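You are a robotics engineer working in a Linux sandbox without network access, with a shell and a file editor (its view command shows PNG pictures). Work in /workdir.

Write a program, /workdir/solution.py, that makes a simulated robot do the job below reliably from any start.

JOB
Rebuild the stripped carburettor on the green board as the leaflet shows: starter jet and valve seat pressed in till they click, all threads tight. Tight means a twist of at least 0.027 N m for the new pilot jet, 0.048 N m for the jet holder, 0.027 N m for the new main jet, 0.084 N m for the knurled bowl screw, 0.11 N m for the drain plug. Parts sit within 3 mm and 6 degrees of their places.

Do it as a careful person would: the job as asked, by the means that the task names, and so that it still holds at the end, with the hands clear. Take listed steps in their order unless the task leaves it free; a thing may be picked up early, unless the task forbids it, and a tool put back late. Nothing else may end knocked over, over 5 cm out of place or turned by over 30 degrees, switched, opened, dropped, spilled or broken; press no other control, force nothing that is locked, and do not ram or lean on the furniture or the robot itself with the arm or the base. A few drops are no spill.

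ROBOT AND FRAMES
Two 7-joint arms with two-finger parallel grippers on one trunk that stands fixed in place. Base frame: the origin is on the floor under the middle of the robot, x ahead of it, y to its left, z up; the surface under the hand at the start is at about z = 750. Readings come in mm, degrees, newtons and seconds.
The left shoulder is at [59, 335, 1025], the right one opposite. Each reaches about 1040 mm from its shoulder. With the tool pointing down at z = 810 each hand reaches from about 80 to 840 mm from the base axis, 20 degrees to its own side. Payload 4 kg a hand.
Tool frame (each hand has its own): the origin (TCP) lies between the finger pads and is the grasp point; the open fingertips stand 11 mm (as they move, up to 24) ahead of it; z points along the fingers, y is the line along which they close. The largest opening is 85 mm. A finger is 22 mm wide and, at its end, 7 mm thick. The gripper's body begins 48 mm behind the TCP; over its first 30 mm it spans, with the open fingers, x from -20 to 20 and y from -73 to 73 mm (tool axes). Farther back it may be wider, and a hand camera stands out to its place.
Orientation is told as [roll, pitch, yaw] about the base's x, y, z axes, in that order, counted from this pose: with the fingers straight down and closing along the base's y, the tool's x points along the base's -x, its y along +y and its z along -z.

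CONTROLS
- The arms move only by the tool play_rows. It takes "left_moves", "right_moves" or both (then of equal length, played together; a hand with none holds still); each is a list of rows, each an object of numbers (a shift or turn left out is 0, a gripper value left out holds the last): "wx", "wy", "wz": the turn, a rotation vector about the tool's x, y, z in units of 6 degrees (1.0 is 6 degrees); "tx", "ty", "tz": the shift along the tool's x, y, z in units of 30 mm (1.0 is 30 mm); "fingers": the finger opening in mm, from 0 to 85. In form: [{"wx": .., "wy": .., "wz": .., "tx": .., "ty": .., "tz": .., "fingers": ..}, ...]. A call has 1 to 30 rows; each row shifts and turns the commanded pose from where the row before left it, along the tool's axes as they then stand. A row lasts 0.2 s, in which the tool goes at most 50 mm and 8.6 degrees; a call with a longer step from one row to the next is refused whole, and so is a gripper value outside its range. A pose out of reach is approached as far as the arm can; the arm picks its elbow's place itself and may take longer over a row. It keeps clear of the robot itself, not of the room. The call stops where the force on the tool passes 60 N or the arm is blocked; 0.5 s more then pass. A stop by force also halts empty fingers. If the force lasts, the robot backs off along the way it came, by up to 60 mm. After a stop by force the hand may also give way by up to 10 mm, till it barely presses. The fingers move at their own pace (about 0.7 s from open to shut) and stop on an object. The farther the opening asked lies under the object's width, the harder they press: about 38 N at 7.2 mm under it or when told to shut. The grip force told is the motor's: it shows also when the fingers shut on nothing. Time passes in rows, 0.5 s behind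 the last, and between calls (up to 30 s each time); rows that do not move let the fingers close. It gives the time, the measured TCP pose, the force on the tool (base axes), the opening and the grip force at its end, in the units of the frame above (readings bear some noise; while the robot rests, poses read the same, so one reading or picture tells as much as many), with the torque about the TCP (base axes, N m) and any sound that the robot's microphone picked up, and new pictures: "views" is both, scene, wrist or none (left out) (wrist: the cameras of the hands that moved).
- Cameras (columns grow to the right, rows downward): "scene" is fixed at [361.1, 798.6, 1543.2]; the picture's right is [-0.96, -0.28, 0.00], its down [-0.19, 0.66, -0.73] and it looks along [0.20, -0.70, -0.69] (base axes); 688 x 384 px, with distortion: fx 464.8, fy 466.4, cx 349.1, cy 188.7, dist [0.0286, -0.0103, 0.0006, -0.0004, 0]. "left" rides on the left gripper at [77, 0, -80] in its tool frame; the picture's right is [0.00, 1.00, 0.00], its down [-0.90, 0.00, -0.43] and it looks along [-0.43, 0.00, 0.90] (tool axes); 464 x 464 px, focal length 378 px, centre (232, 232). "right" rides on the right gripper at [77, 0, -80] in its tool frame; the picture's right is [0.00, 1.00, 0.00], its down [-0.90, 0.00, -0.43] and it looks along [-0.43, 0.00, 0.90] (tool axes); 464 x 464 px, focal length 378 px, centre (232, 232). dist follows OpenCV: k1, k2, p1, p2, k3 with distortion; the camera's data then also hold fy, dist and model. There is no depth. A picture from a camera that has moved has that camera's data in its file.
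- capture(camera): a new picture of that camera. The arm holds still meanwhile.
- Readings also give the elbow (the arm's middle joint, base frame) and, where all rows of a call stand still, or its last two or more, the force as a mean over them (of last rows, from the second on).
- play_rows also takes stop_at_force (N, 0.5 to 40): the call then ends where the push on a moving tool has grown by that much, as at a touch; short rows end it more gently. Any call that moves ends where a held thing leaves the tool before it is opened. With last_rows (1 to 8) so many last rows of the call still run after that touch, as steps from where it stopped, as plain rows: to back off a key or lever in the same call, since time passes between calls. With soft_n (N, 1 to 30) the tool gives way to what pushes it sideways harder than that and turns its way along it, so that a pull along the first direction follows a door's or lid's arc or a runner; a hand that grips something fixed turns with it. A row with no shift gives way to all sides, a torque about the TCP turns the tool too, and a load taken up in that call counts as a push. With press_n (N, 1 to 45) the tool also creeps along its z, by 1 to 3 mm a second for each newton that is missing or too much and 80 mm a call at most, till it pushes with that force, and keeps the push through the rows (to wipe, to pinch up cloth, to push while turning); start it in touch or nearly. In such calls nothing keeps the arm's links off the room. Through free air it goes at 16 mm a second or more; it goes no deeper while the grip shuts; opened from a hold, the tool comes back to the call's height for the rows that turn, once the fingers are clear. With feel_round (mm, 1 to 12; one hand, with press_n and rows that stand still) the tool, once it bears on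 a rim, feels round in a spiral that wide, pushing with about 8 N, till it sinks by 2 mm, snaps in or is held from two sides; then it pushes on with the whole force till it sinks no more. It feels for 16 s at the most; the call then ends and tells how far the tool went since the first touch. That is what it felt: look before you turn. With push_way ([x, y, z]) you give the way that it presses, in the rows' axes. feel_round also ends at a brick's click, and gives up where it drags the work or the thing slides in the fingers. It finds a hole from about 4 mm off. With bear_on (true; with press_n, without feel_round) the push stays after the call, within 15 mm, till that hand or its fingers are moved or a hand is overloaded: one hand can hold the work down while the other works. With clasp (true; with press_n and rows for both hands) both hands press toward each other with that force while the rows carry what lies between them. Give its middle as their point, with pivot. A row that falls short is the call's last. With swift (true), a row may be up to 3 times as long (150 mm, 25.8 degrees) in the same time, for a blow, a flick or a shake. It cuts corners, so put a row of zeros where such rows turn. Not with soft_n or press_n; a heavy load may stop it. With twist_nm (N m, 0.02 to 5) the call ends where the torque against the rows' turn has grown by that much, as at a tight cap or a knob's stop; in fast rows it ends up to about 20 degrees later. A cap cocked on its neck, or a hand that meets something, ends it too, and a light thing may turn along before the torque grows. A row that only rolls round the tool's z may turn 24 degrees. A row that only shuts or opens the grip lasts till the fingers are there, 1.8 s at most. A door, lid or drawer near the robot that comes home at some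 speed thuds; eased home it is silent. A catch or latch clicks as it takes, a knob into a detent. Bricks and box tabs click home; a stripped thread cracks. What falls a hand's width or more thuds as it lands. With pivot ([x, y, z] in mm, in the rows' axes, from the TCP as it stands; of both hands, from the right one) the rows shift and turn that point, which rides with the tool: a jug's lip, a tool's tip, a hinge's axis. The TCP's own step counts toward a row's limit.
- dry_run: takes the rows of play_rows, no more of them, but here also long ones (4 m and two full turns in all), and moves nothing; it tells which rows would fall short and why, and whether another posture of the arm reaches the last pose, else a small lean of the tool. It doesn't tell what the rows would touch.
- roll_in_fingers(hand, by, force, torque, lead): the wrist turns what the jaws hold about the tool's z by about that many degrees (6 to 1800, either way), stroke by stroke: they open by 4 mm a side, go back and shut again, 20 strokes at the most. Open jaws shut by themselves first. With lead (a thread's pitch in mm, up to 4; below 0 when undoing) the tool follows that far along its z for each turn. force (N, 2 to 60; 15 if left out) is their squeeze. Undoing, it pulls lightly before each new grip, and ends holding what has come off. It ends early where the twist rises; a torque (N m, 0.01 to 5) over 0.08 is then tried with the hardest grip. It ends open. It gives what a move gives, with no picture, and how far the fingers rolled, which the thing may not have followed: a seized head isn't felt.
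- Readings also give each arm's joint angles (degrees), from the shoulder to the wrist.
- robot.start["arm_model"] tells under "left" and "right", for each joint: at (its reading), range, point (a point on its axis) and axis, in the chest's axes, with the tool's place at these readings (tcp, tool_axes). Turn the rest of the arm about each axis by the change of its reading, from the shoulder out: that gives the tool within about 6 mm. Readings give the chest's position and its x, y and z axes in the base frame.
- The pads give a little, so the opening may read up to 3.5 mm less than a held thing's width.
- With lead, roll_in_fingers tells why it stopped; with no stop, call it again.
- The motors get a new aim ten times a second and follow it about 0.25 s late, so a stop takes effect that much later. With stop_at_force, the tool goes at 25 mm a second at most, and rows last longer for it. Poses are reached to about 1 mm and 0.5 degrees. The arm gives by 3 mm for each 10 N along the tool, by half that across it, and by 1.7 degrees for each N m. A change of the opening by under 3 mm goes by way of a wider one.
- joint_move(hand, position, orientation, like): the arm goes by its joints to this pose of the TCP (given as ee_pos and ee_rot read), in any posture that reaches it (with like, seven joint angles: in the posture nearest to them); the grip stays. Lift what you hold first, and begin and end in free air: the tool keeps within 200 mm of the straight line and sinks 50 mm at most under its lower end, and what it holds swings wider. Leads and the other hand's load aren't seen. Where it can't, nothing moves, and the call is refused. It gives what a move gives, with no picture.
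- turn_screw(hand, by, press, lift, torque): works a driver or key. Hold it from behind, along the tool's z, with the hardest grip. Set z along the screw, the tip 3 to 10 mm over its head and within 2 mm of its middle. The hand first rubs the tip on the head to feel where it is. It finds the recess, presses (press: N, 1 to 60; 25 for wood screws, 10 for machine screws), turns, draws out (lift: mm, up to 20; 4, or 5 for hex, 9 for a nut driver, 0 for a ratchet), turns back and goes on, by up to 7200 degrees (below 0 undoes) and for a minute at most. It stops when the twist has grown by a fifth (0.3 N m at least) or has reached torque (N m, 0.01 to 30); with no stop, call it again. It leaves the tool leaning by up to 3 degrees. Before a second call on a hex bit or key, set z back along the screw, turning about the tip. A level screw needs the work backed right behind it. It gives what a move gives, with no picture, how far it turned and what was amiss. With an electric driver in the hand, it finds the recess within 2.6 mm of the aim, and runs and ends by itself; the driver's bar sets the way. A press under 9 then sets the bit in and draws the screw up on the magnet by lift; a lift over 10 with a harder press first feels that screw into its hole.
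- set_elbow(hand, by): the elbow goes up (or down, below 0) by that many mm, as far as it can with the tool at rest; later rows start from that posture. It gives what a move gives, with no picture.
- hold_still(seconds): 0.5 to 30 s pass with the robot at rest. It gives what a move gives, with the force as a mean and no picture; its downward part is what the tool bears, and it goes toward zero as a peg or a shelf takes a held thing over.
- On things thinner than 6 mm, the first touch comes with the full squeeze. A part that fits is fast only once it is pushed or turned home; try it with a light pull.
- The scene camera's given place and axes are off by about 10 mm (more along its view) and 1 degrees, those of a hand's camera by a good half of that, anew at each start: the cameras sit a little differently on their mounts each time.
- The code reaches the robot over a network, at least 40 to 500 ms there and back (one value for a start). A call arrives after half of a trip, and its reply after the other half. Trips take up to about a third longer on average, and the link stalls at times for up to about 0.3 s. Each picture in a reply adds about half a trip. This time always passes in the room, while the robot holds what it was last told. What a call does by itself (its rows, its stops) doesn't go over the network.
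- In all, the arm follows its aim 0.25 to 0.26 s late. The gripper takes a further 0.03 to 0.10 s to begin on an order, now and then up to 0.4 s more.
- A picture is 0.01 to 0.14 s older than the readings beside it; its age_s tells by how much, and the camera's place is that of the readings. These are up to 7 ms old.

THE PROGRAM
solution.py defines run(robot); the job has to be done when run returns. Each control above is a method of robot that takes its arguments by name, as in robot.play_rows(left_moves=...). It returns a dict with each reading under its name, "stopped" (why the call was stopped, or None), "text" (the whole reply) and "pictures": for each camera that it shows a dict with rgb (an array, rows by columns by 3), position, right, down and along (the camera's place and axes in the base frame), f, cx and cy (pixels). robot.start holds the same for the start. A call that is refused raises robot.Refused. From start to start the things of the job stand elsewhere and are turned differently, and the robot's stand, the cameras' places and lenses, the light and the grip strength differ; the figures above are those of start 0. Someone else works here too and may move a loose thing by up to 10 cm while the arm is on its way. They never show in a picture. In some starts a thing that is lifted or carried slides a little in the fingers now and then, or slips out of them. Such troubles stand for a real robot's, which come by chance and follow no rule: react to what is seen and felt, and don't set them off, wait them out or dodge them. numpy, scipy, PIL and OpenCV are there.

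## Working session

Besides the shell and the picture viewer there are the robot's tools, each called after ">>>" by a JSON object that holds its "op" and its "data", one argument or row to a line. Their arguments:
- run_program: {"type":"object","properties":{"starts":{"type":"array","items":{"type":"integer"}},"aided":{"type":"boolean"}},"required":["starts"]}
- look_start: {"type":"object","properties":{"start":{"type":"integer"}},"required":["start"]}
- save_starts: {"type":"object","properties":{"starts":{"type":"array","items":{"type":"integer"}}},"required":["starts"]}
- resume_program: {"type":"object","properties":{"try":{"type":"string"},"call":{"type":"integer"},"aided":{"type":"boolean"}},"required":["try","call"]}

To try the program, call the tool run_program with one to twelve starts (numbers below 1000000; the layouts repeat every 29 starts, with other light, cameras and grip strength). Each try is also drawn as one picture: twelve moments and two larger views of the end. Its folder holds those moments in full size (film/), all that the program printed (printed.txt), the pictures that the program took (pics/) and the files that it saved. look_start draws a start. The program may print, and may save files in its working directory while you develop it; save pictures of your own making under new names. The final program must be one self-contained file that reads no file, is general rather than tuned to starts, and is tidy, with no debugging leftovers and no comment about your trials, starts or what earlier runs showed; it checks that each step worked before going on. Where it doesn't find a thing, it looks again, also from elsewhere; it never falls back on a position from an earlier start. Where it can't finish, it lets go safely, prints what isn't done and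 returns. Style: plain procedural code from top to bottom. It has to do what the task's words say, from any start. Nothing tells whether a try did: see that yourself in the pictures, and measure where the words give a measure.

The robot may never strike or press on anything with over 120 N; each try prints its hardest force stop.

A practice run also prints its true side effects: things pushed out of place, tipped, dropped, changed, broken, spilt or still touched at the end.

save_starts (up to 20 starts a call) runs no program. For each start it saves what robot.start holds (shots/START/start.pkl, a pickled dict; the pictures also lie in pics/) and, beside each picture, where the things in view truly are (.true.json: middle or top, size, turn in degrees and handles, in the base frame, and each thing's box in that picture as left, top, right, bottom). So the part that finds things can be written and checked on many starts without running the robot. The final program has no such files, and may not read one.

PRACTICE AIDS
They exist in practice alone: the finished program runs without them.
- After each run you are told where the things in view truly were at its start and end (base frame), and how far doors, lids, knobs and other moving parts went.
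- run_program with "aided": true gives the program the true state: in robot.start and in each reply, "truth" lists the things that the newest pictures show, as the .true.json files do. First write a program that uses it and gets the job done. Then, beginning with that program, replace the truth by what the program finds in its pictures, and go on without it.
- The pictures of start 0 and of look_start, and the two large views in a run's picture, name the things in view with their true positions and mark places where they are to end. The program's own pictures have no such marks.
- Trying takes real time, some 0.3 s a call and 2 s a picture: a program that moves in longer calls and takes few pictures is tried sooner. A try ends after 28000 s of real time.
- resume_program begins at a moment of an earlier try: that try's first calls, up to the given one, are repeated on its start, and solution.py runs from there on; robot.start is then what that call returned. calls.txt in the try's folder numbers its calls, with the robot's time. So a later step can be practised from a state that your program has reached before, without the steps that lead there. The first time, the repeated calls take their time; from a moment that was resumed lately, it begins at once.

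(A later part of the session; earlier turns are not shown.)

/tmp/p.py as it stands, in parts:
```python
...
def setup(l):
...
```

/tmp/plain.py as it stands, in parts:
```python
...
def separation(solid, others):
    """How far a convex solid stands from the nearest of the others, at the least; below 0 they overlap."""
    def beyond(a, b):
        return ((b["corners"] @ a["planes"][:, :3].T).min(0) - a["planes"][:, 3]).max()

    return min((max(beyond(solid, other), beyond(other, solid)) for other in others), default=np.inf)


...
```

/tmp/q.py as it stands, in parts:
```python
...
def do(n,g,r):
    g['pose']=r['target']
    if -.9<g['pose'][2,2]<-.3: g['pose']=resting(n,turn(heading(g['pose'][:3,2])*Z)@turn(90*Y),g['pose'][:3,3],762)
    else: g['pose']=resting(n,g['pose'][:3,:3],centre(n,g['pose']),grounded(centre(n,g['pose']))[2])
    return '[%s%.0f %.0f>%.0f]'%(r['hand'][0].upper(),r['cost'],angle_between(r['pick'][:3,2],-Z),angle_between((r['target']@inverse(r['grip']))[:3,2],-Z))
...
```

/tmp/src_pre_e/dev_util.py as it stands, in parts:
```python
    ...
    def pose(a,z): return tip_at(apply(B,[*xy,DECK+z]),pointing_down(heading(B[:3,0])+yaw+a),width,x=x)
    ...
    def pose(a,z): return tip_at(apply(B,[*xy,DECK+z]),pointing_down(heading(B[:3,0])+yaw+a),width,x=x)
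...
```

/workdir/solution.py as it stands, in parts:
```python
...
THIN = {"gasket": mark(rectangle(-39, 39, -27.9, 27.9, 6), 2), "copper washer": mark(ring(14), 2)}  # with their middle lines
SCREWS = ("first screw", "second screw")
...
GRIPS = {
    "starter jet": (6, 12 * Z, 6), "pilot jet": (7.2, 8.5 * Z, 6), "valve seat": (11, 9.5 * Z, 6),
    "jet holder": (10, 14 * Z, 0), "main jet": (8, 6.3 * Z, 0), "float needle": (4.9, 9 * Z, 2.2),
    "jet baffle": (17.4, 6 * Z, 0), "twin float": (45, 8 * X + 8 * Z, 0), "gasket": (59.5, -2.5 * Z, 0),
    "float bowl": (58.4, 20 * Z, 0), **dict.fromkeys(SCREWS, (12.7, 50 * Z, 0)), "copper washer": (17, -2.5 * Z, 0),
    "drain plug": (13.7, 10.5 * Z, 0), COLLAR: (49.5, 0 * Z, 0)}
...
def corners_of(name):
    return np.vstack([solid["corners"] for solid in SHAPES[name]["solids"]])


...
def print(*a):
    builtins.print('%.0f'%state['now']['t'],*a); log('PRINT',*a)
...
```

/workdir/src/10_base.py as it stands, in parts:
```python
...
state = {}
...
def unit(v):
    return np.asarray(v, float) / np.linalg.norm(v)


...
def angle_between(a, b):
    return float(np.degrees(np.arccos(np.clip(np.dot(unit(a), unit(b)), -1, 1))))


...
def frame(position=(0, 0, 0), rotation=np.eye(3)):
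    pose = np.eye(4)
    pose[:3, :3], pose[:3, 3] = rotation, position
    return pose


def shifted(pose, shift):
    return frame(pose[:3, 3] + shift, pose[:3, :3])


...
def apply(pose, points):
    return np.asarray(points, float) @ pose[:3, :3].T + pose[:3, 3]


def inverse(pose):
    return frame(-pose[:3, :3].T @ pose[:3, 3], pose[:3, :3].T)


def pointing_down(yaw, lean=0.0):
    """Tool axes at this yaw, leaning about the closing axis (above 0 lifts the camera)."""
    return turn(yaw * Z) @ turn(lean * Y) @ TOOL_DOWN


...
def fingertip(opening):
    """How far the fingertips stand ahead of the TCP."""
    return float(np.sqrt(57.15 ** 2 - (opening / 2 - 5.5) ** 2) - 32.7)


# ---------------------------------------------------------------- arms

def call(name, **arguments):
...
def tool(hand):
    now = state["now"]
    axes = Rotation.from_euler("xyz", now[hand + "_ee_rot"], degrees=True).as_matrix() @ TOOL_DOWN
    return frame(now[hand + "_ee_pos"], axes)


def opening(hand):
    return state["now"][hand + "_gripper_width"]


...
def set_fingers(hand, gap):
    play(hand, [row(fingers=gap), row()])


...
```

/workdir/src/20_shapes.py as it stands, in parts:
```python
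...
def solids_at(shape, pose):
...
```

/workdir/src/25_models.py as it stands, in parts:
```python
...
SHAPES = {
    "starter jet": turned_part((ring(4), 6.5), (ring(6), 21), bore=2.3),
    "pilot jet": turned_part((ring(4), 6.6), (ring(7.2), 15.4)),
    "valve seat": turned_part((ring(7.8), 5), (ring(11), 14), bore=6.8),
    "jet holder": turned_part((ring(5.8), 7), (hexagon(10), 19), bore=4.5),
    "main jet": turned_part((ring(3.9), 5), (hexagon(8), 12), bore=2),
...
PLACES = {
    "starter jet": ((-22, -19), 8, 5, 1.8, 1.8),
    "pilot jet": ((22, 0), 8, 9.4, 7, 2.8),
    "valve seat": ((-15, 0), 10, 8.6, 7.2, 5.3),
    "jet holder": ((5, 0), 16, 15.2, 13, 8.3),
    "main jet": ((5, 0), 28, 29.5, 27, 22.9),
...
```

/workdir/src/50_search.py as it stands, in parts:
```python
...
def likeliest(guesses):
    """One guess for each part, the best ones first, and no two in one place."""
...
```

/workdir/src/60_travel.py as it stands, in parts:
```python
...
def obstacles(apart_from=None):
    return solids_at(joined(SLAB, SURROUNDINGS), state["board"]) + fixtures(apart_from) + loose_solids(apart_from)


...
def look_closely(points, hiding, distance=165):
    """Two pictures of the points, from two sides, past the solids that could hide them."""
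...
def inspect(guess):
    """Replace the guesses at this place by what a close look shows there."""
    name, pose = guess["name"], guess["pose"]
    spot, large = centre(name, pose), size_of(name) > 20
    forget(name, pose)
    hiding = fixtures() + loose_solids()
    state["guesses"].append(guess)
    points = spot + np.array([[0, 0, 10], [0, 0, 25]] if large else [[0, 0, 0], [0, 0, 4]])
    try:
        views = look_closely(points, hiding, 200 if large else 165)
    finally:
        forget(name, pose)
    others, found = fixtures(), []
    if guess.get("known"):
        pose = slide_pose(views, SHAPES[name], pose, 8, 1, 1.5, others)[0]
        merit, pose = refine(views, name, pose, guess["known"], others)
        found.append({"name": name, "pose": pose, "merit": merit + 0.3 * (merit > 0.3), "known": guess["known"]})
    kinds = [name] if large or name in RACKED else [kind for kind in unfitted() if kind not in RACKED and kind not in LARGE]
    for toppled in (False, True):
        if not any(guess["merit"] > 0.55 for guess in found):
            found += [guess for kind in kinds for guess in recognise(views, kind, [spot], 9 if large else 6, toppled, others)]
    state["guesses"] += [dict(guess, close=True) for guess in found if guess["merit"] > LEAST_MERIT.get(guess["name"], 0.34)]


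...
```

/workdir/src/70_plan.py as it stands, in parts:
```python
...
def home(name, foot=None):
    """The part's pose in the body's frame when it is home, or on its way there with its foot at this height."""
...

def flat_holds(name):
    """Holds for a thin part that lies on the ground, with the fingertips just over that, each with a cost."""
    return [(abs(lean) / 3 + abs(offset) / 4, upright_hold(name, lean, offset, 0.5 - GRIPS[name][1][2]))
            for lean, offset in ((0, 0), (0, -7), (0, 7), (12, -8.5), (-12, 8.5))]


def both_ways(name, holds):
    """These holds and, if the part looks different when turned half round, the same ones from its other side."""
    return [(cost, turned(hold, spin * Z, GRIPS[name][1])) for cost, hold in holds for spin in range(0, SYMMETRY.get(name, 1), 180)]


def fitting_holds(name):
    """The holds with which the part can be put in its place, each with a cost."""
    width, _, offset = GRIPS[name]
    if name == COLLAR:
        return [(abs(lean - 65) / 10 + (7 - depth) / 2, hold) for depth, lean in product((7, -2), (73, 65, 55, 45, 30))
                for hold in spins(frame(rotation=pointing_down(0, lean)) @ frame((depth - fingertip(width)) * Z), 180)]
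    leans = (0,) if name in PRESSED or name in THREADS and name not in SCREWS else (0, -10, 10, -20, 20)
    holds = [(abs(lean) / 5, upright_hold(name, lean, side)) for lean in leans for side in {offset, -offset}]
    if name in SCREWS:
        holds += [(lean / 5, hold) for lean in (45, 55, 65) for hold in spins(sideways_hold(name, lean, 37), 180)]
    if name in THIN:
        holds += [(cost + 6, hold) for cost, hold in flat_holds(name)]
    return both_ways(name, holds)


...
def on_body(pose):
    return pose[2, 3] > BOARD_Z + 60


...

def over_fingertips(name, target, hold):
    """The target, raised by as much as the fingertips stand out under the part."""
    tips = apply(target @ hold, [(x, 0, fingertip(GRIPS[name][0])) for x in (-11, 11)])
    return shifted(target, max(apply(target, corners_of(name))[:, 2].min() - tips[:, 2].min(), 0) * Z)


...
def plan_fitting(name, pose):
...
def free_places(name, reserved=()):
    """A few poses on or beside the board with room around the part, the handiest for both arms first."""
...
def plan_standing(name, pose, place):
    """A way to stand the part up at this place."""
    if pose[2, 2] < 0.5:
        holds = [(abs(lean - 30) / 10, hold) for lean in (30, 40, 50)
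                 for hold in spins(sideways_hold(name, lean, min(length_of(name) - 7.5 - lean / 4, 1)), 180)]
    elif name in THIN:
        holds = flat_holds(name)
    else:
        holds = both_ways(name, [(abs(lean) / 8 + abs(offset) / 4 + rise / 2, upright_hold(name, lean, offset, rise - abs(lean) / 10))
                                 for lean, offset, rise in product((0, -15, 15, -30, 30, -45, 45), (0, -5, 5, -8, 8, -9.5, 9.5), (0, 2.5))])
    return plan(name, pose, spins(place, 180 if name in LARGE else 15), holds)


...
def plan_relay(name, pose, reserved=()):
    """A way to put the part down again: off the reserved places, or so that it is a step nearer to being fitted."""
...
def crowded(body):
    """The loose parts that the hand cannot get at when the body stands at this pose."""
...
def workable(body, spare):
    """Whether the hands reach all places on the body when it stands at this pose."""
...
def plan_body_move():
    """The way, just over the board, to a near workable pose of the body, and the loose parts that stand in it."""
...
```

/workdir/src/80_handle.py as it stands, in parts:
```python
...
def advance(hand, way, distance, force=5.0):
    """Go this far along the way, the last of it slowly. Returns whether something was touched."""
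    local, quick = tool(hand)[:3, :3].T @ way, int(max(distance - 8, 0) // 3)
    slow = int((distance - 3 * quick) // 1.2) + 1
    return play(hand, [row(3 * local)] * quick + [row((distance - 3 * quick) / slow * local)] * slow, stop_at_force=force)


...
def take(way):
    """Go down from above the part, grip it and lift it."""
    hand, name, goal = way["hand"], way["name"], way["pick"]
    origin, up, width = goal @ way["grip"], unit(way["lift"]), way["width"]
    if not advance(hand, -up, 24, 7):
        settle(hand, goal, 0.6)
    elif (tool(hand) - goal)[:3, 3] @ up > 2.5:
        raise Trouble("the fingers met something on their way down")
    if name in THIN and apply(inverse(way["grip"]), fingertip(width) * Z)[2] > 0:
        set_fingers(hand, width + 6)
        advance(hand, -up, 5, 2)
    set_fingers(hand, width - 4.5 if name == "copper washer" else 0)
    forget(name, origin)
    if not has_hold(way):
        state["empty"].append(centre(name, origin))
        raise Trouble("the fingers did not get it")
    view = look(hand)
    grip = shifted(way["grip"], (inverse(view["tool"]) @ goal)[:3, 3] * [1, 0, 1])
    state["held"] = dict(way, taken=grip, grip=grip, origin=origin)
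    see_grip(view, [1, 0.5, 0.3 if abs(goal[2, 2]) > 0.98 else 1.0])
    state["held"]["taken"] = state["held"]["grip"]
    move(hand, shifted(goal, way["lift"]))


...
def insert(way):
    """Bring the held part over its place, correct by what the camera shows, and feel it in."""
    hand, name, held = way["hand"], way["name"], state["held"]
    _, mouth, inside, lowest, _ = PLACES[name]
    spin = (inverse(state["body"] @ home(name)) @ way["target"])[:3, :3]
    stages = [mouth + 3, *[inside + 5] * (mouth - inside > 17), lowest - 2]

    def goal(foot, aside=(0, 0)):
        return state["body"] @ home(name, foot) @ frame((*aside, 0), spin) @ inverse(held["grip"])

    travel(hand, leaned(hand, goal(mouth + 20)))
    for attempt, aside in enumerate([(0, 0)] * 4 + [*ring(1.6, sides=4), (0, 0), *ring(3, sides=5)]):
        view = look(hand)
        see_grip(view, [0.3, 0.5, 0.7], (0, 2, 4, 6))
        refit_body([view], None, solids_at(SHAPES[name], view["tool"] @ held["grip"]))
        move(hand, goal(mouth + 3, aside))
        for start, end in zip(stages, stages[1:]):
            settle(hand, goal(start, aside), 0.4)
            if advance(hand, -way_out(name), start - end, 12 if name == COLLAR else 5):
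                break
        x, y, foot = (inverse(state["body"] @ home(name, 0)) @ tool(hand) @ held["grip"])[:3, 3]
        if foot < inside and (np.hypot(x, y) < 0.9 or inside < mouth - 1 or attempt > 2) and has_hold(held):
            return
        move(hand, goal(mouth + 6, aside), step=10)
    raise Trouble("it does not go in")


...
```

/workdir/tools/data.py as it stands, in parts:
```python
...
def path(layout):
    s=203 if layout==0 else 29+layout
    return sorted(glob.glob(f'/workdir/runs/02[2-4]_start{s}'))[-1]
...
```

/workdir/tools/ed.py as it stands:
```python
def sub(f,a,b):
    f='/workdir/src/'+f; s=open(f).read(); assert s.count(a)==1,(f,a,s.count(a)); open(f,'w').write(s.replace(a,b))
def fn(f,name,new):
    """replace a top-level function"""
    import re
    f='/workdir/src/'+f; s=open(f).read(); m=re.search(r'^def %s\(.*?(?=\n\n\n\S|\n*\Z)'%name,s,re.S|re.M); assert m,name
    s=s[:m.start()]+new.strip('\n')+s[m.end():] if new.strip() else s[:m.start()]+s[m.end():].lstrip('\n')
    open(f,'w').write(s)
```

View /tmp/a.png

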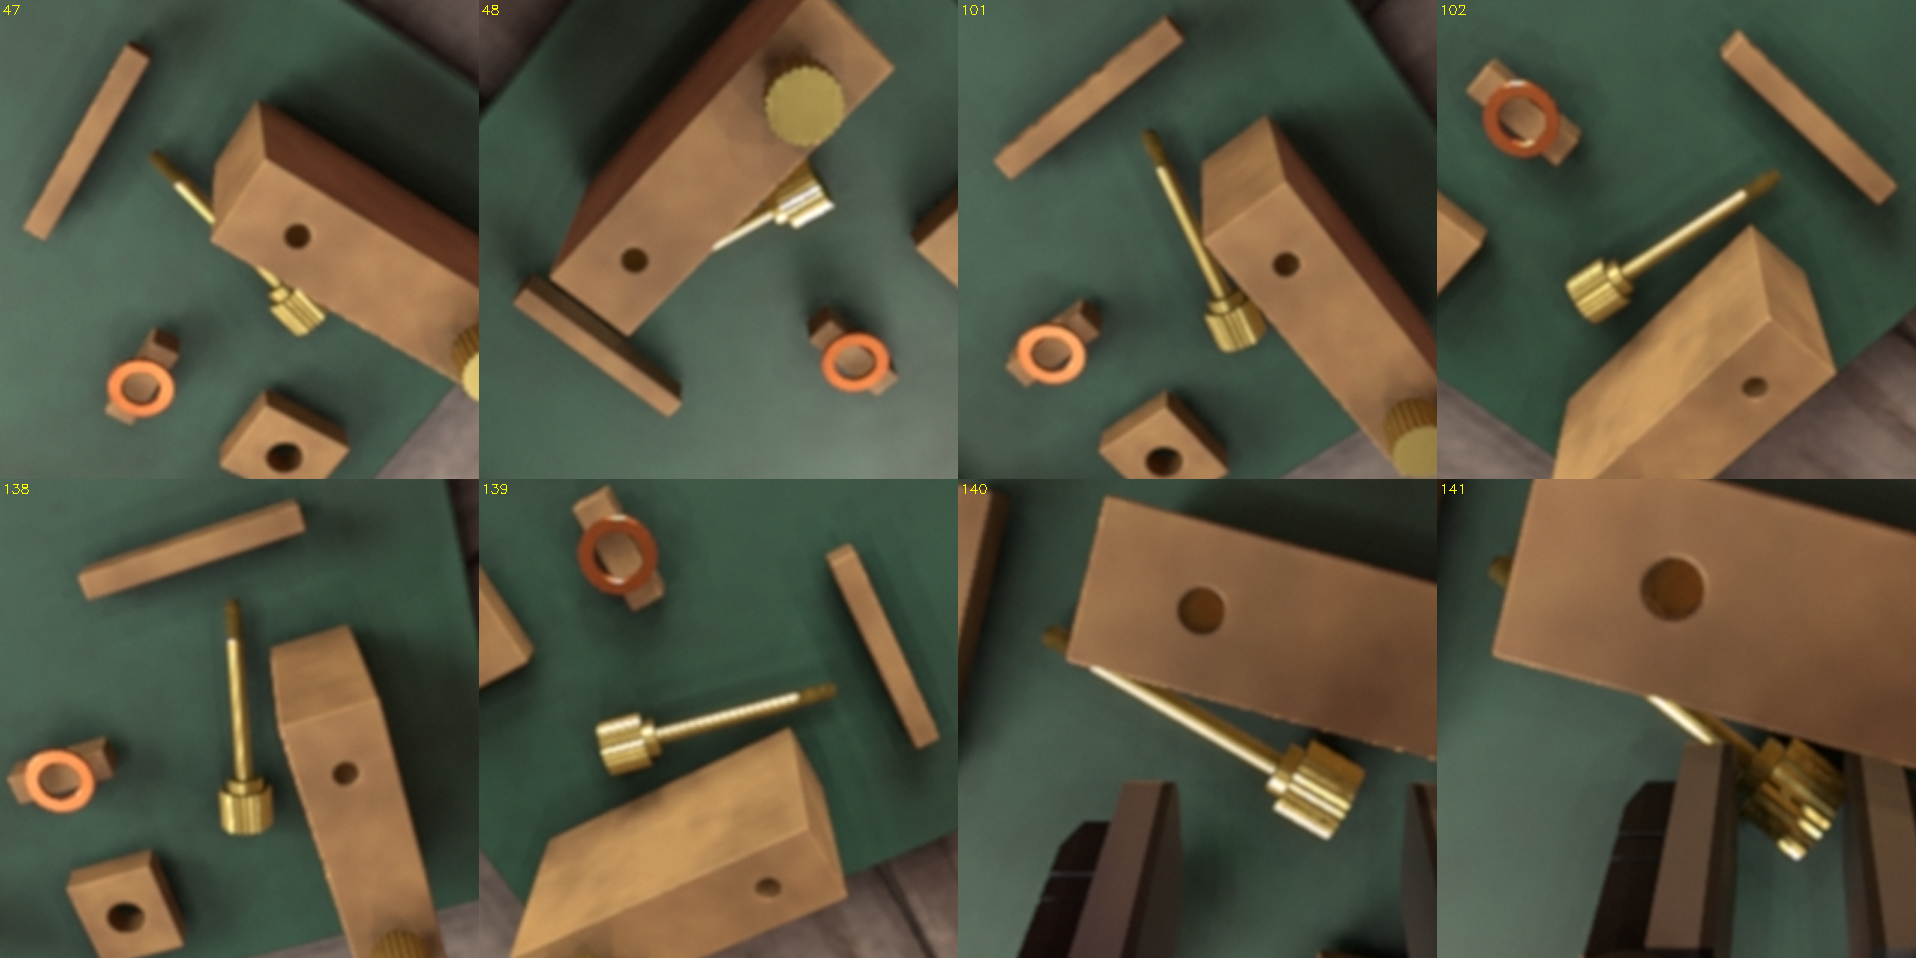

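```bash
cd /workdir; export OMP_NUM_THREADS=1 OPENBLAS_NUM_THREADS=1; cat tools/ed.py; cat > /tmp/e1.py <<'EOF'
exec(open('/workdir/tools/ed.py').read())
fn('70_plan.py','flat_holds','''def flat_holds(name):
    """Holds for a thin part on the ground, each with a cost. Level fingertips would ride up on it, so they lean on a corner."""
    leans, behind = ((15, 30), 5) if name == "gasket" else ((45, 57), 0)
    corner = np.array([-11, 0, fingertip(GRIPS[name][0])])
    return [(lean / 15, frame(behind * X + 0.5 * Z - pointing_down(0, lean) @ corner, pointing_down(0, lean))) for lean in leans]
''')
sub('70_plan.py','''        holds += [(cost + 6, hold) for cost, hold in flat_holds(name)]''','''        holds += [(cost + 6, hold) for cost, hold in flat_holds(name)]''')
sub('70_plan.py','''        holds = flat_holds(name)
''','''        holds = both_ways(name, flat_holds(name))
''')
sub('10_base.py','''# ---------------------------------------------------------------- arms
''','''def lowest_tip(pose, opening):
    """The height of the fingertips' lowest corner when the tool is at this pose."""
    return float(apply(pose, [(x, y, fingertip(opening)) for x in (-11, 11) for y in (-opening / 2, opening / 2)])[:, 2].min())


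# ---------------------------------------------------------------- arms
''')
fn('70_plan.py','over_fingertips','''def over_fingertips(name, target, hold):
    """The target, raised by as much as the fingertips stand out under the part."""
    return shifted(target, max(apply(target, corners_of(name))[:, 2].min() - lowest_tip(target @ hold, GRIPS[name][0]), 0) * Z)
''')
sub('80_handle.py','''    if name in THIN and apply(inverse(way["grip"]), fingertip(width) * Z)[2] > 0:
        set_fingers(hand, width + 6)
        advance(hand, -up, 5, 2)
    set_fingers(hand, width - 4.5 if name == "copper washer" else 0)
''','''    flat = name in THIN and lowest_tip(inverse(way["grip"]), width) > 0
    if flat:
        set_fingers(hand, width + 7)
        advance(hand, -up, 5, 2)
        set_fingers(hand, width + 3.5)
    set_fingers(hand, width - 4.5 if flat or name == "copper washer" else 0)
''')
sub('80_handle.py','''        x, y, foot = (inverse(state["body"] @ home(name, 0)) @ tool(hand) @ held["grip"])[:3, 3]
''','''        reached = inverse(state["body"] @ home(name, 0)) @ tool(hand)
        x, y, foot = (reached @ held["grip"])[:3, 3]
        if name == "gasket":
            foot = min(foot, lowest_tip(reached, opening(hand)) + 2.5)
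''')
sub('60_travel.py','''    points = spot + np.array([[0, 0, 10], [0, 0, 25]] if large else [[0, 0, 0], [0, 0, 4]])
    try:
        views = look_closely(points, hiding, 200 if large else 165)
''','''    points = spot + np.outer((10, 25) if large else (0, 4), Z)
    try:
        views = look_closely(apply(pose, [22 * Z, 54 * Z]) if name in SCREWS else points, hiding, 200 if large else 165)
''')
EOF
python3 /tmp/e1.py; ./mk; cat > /tmp/c1.py <<'EOF'
import sys; sys.path.insert(0,'/workdir')
from solution import *
np.set_printoptions(precision=2,suppress=True)
for n in THIN:
  W=GRIPS[n][0]
  for (c,h),(lean,u) in zip(flat_holds(n),((15,5),(30,5)) if n=='gasket' else ((45,0),(57,0))):
    axes=pointing_down(0,lean); low=-11*np.sign(lean); way_u=unit(axes[:,0]*[1,1,0])*np.sign(low)
    hold=frame(u*way_u*(lean!=0)+2*Z-axes@[low,0,fingertip(W)],axes)
    print(n,c,(h-hold)[:3,3],lowest_tip(h,W))
EOF
python3 /tmp/c1.py; cat /tmp/mc.py
```

```text
def sub(f,a,b):
    f='/workdir/src/'+f; s=open(f).read(); assert s.count(a)==1,(f,a,s.count(a)); open(f,'w').write(s.replace(a,b))
def fn(f,name,new):
    """replace a top-level function"""
    import re
    f='/workdir/src/'+f; s=open(f).read(); m=re.search(r'^def %s\(.*?(?=\n\n\n\S|\n*\Z)'%name,s,re.S|re.M); assert m,name
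    s=s[:m.start()]+new.strip('\n')+s[m.end():] if new.strip() else s[:m.start()]+s[m.end():].lstrip('\n')
    open(f,'w').write(s)
gasket 1.0 [ 0.   0.  -1.5] 0.5
gasket 2.0 [ 0.   0.  -1.5] 0.5
copper washer 3.0 [ 0.   0.  -1.5] 0.5
copper washer 3.8 [ 0.   0.  -1.5] 0.5
# Monte Carlo: a part is dropped somewhere; is there a way on?
exec(open('/tmp/q.py').read().split("for l in eval")[0])
rng=np.random.default_rng(int(sys.argv[2])); names=list(PLACES); bad=0; tot=0
for l in eval(sys.argv[1]):
    T=setup(l)
    if not workable(state['body'],4) or crowded(state['body']):
        way,bl=plan_body_move()
        for n in bl:
            g=likeliest(state['guesses'])[n]; do(n,g,plan_relay(n,g['pose'],way))
        state['body']=way[-1]
    for n in PLACES:
        g=likeliest(state['guesses']).get(n)
        if n not in (*LARGE,*THIN) and rng.random()<.5:
            for _ in range(100):
                s=rng.uniform(0,1); spot=centre(n,g['pose'])*(1-s)+s*state['body'][:3,3]+rng.normal(0,25,3); spot[2]=790
                R=turn(rng.uniform(0,360)*Z)@(lying(n) if (n in SCREWS or rng.random()<.6) and n!=COLLAR else np.eye(3))
                fl=floors_near(spot,1,solids_at(STAND,state['body'])); p=resting(n,R,spot,fl[-1])
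                if min(separation(so,obstacles(n)) for so in solids_at(SHAPES[n],shifted(p,.6*Z)))>.3: break
            g['pose']=p; s=''; t0=time.time()
            for k in range(6):
                q=plan_fitting(n,g['pose'])
                if q: break
                r=plan_relay(n,g['pose'])
                if not r: break
                s+=do(n,g,r)+('P%.0f'%r['gap'] if r['gap']!=open_width(n) else '')
            tot+=1; bad+=not q
            (not q or 'P' in s) and print(l,n,'T%.0f'%angle_between(p[:3,2],Z),s,'ok' if q else 'NO WAY at body %s board %s'%(apply(inverse(state['body']),centre(n,p)).round(),apply(inverse(state['board']),centre(n,p)).round()),'%.0fs'%(time.time()-t0),flush=True)
        state['guesses']=[x for x in state['guesses'] if x['name']!=n]; state['fitted'][n]=home(n)
print(bad,tot)
```

```bash
cd /workdir; export OMP_NUM_THREADS=1 OPENBLAS_NUM_THREADS=1; sed -e 's/if n not in (\*LARGE,\*THIN) and rng.random()<.5:/if n in THIN:/' -e 's/R=turn(rng.uniform(0,360)\*Z)@.*/R=turn(rng.uniform(0,360)*Z)/' -e "s/(not q or 'P' in s) and print/print/" /tmp/mc.py > /tmp/mc2.py; (timeout 500 python3 /tmp/mc2.py "range(0,29,2)" 1 > /tmp/mc2.out 2>&1 &); timeout 560 python3 tools/mock.py "[0]" 2>&1 | tail -5; cat /tmp/mc2.out
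```

```text
0 starter  True 28s; pilot je True 201s; valve se True 28s; jet hold True 81s; main jet True 79s; float ne True 20s; jet baff True 20s; twin flo True 23s; gasket True 27s; float bo True 26s; first sc True 88s; second s True 87s; copper w True 26s; drain pl True 75s; intake c True 23s calls 371 t 839 cpu 9
0 gasket T0  ok 0s
0 copper washer T0  ok 1s
2 gasket T0  NO WAY at body [-51.  23.  12.] board [ 34. -31.  12.] 1s
```

```bash
cd /workdir; sleep 100; cat /tmp/mc2.out; pgrep -f mc2.py
```

```text
0 gasket T0  ok 0s
0 copper washer T0  ok 1s
2 gasket T0  NO WAY at body [-51.  23.  12.] board [ 34. -31.  12.] 1s
2 copper washer T0  NO WAY at body [-151.   33.    1.] board [  75. -122.    1.] 7s
4 gasket T0  NO WAY at body [114.  34.   1.] board [ 61. -94.   1.] 0s
4 copper washer T0  ok 1s
6 gasket T0  NO WAY at body [ 6.  1. 12.] board [-60.   6.  12.] 1s
6 copper washer T0  ok 1s
8 gasket T0  ok 0s
8 copper washer T0  ok 1s
10 gasket T0  NO WAY at body [57. 49. 12.] board [ 25. -78.  12.] 1s
10 copper washer T0  ok 1s
12 gasket T0  NO WAY at body [60. 26. 12.] board [ 51. -61.  12.] 1s
12 copper washer T0  ok 1s
14 gasket T0  NO WAY at body [ 46. -48.  12.] board [ 49. -85.  12.] 1s
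14 copper washer T0  ok 1s
16 gasket T0  ok 0s
16 copper washer T0  NO WAY at body [-68. 105.   1.] board [  21. -186.    1.] 7s
18 gasket T0  NO WAY at body [-74.  93.   1.] board [ 50. -56.   1.] 1s
18 copper washer T0  ok 1s
20 gasket T0  NO WAY at body [109.  53.   1.] board [ 11. -74.   1.] 1s
20 copper washer T0  ok 1s
22 gasket T0  ok 0s
22 copper washer T0  NO WAY at body [ 34. -14.  12.] board [-77. -50.  12.] 7s
24 gasket T0  ok 0s
24 copper washer T0  NO WAY at body [-33.  13.  12.] board [ 44. -13.  13.] 8s
26 gasket T0  NO WAY at body [57. 47. 12.] board [ 29. -26.  12.] 1s
26 copper washer T0  ok 1s
28 gasket T0  NO WAY at body [59. 36. 12.] board [ 11. -29.  12.] 1s
28 copper washer T0  NO WAY at body [227.  40.   1.] board [  22. -196.    1.] 7s
15 30
```

```bash
cd /workdir; export OMP_NUM_THREADS=1 OPENBLAS_NUM_THREADS=1; cat > /tmp/e2.py <<'EOF'
exec(open('/workdir/tools/ed.py').read())
fn('70_plan.py','flat_holds','''def flat_holds(name):
    """Holds for a thin part on the ground, each with a cost. Level fingertips would ride up on it, so they lean on a corner."""
    choices = ((1, 15, 5), (2, 30, 5), (4, -15, 5)) if name == "gasket" else ((3, 45, 0), (4, 57, 0), (12, 33, 1), (16, -30, 1))
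    holds = []
    for cost, lean, behind in choices:
        axes, side = pointing_down(0, lean), np.sign(lean)
        holds.append((cost, frame([side * behind, 0, 0.5] - axes @ [-11 * side, 0, fingertip(GRIPS[name][0])], axes)))
    return holds
''')
EOF
python3 /tmp/e2.py; ./mk; cat > /tmp/mc3.py <<'EOF'
exec(open('/tmp/q.py').read().split("for l in eval")[0])
n=sys.argv[2]
for l in eval(sys.argv[1]):
    T=setup(l)
    if not workable(state['body'],4) or crowded(state['body']):
        way,bl=plan_body_move()
        for k in bl:
            g=likeliest(state['guesses'])[k]; do(k,g,plan_relay(k,g['pose'],way))
        state['body']=way[-1]
    for k in PLACES:
        if k==n: break
        state['guesses']=[x for x in state['guesses'] if x['name']!=k]; state['fitted'][k]=home(k)
    g=likeliest(state['guesses'])[n]
    for x in range(-15,70,14):
        s=''
        for y in range(-250,-160,12):
            p=frame(apply(state['board'],[x,y,0]))
            if min(separation(so,obstacles(n)) for so in solids_at(SHAPES[n],shifted(p,.6*Z)))<.3: s+=' #  '; continue
            g['pose']=p; q=plan_fitting(n,p) or plan_standing(n,p,free_places(n)[0])
            s+=' -  ' if not q else '%s%2.0f '%('F' if on_body(q['target']) else 'r',angle_between(q['pick'][:3,2],-Z))
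        print(l,x,s,flush=True)
EOF
(python3 /tmp/mc3.py "[16]" "copper washer" > /tmp/o1 &) ; python3 /tmp/mc3.py "[2]" "copper washer"; sleep 5; cat /tmp/o1
```

```text
2 -15 F33 F45 F33 F45 F45 F45 F45 F45 
2 -1  #  F45  #   #  F45 F45 F45 F45 
2 13  #  F45  #   #  F57 F45 F45 F45 
2 27  #  F45  #   #  F45 F33 F45 F45 
2 41 F45  -  F45 F33 F33  #   #  F57 
2 55  -  F57  -  F57  -   #   #   -  
2 69  #   #   #   #   #   #   #   -  
16 -15 F33 F57 F33 F33 F33 F45 F45 F45 
16 -1  #  F57  #   #  F33 F45 F45 F45 
16 13  #  F33  #   #  F33 F33 F33 F33 
16 27  #   -   #   #  F45 F45 F33 F33 
```

```bash
cd /workdir; pkill -f mc3.py; ./mk dev_log
```

```text
(no output)
```

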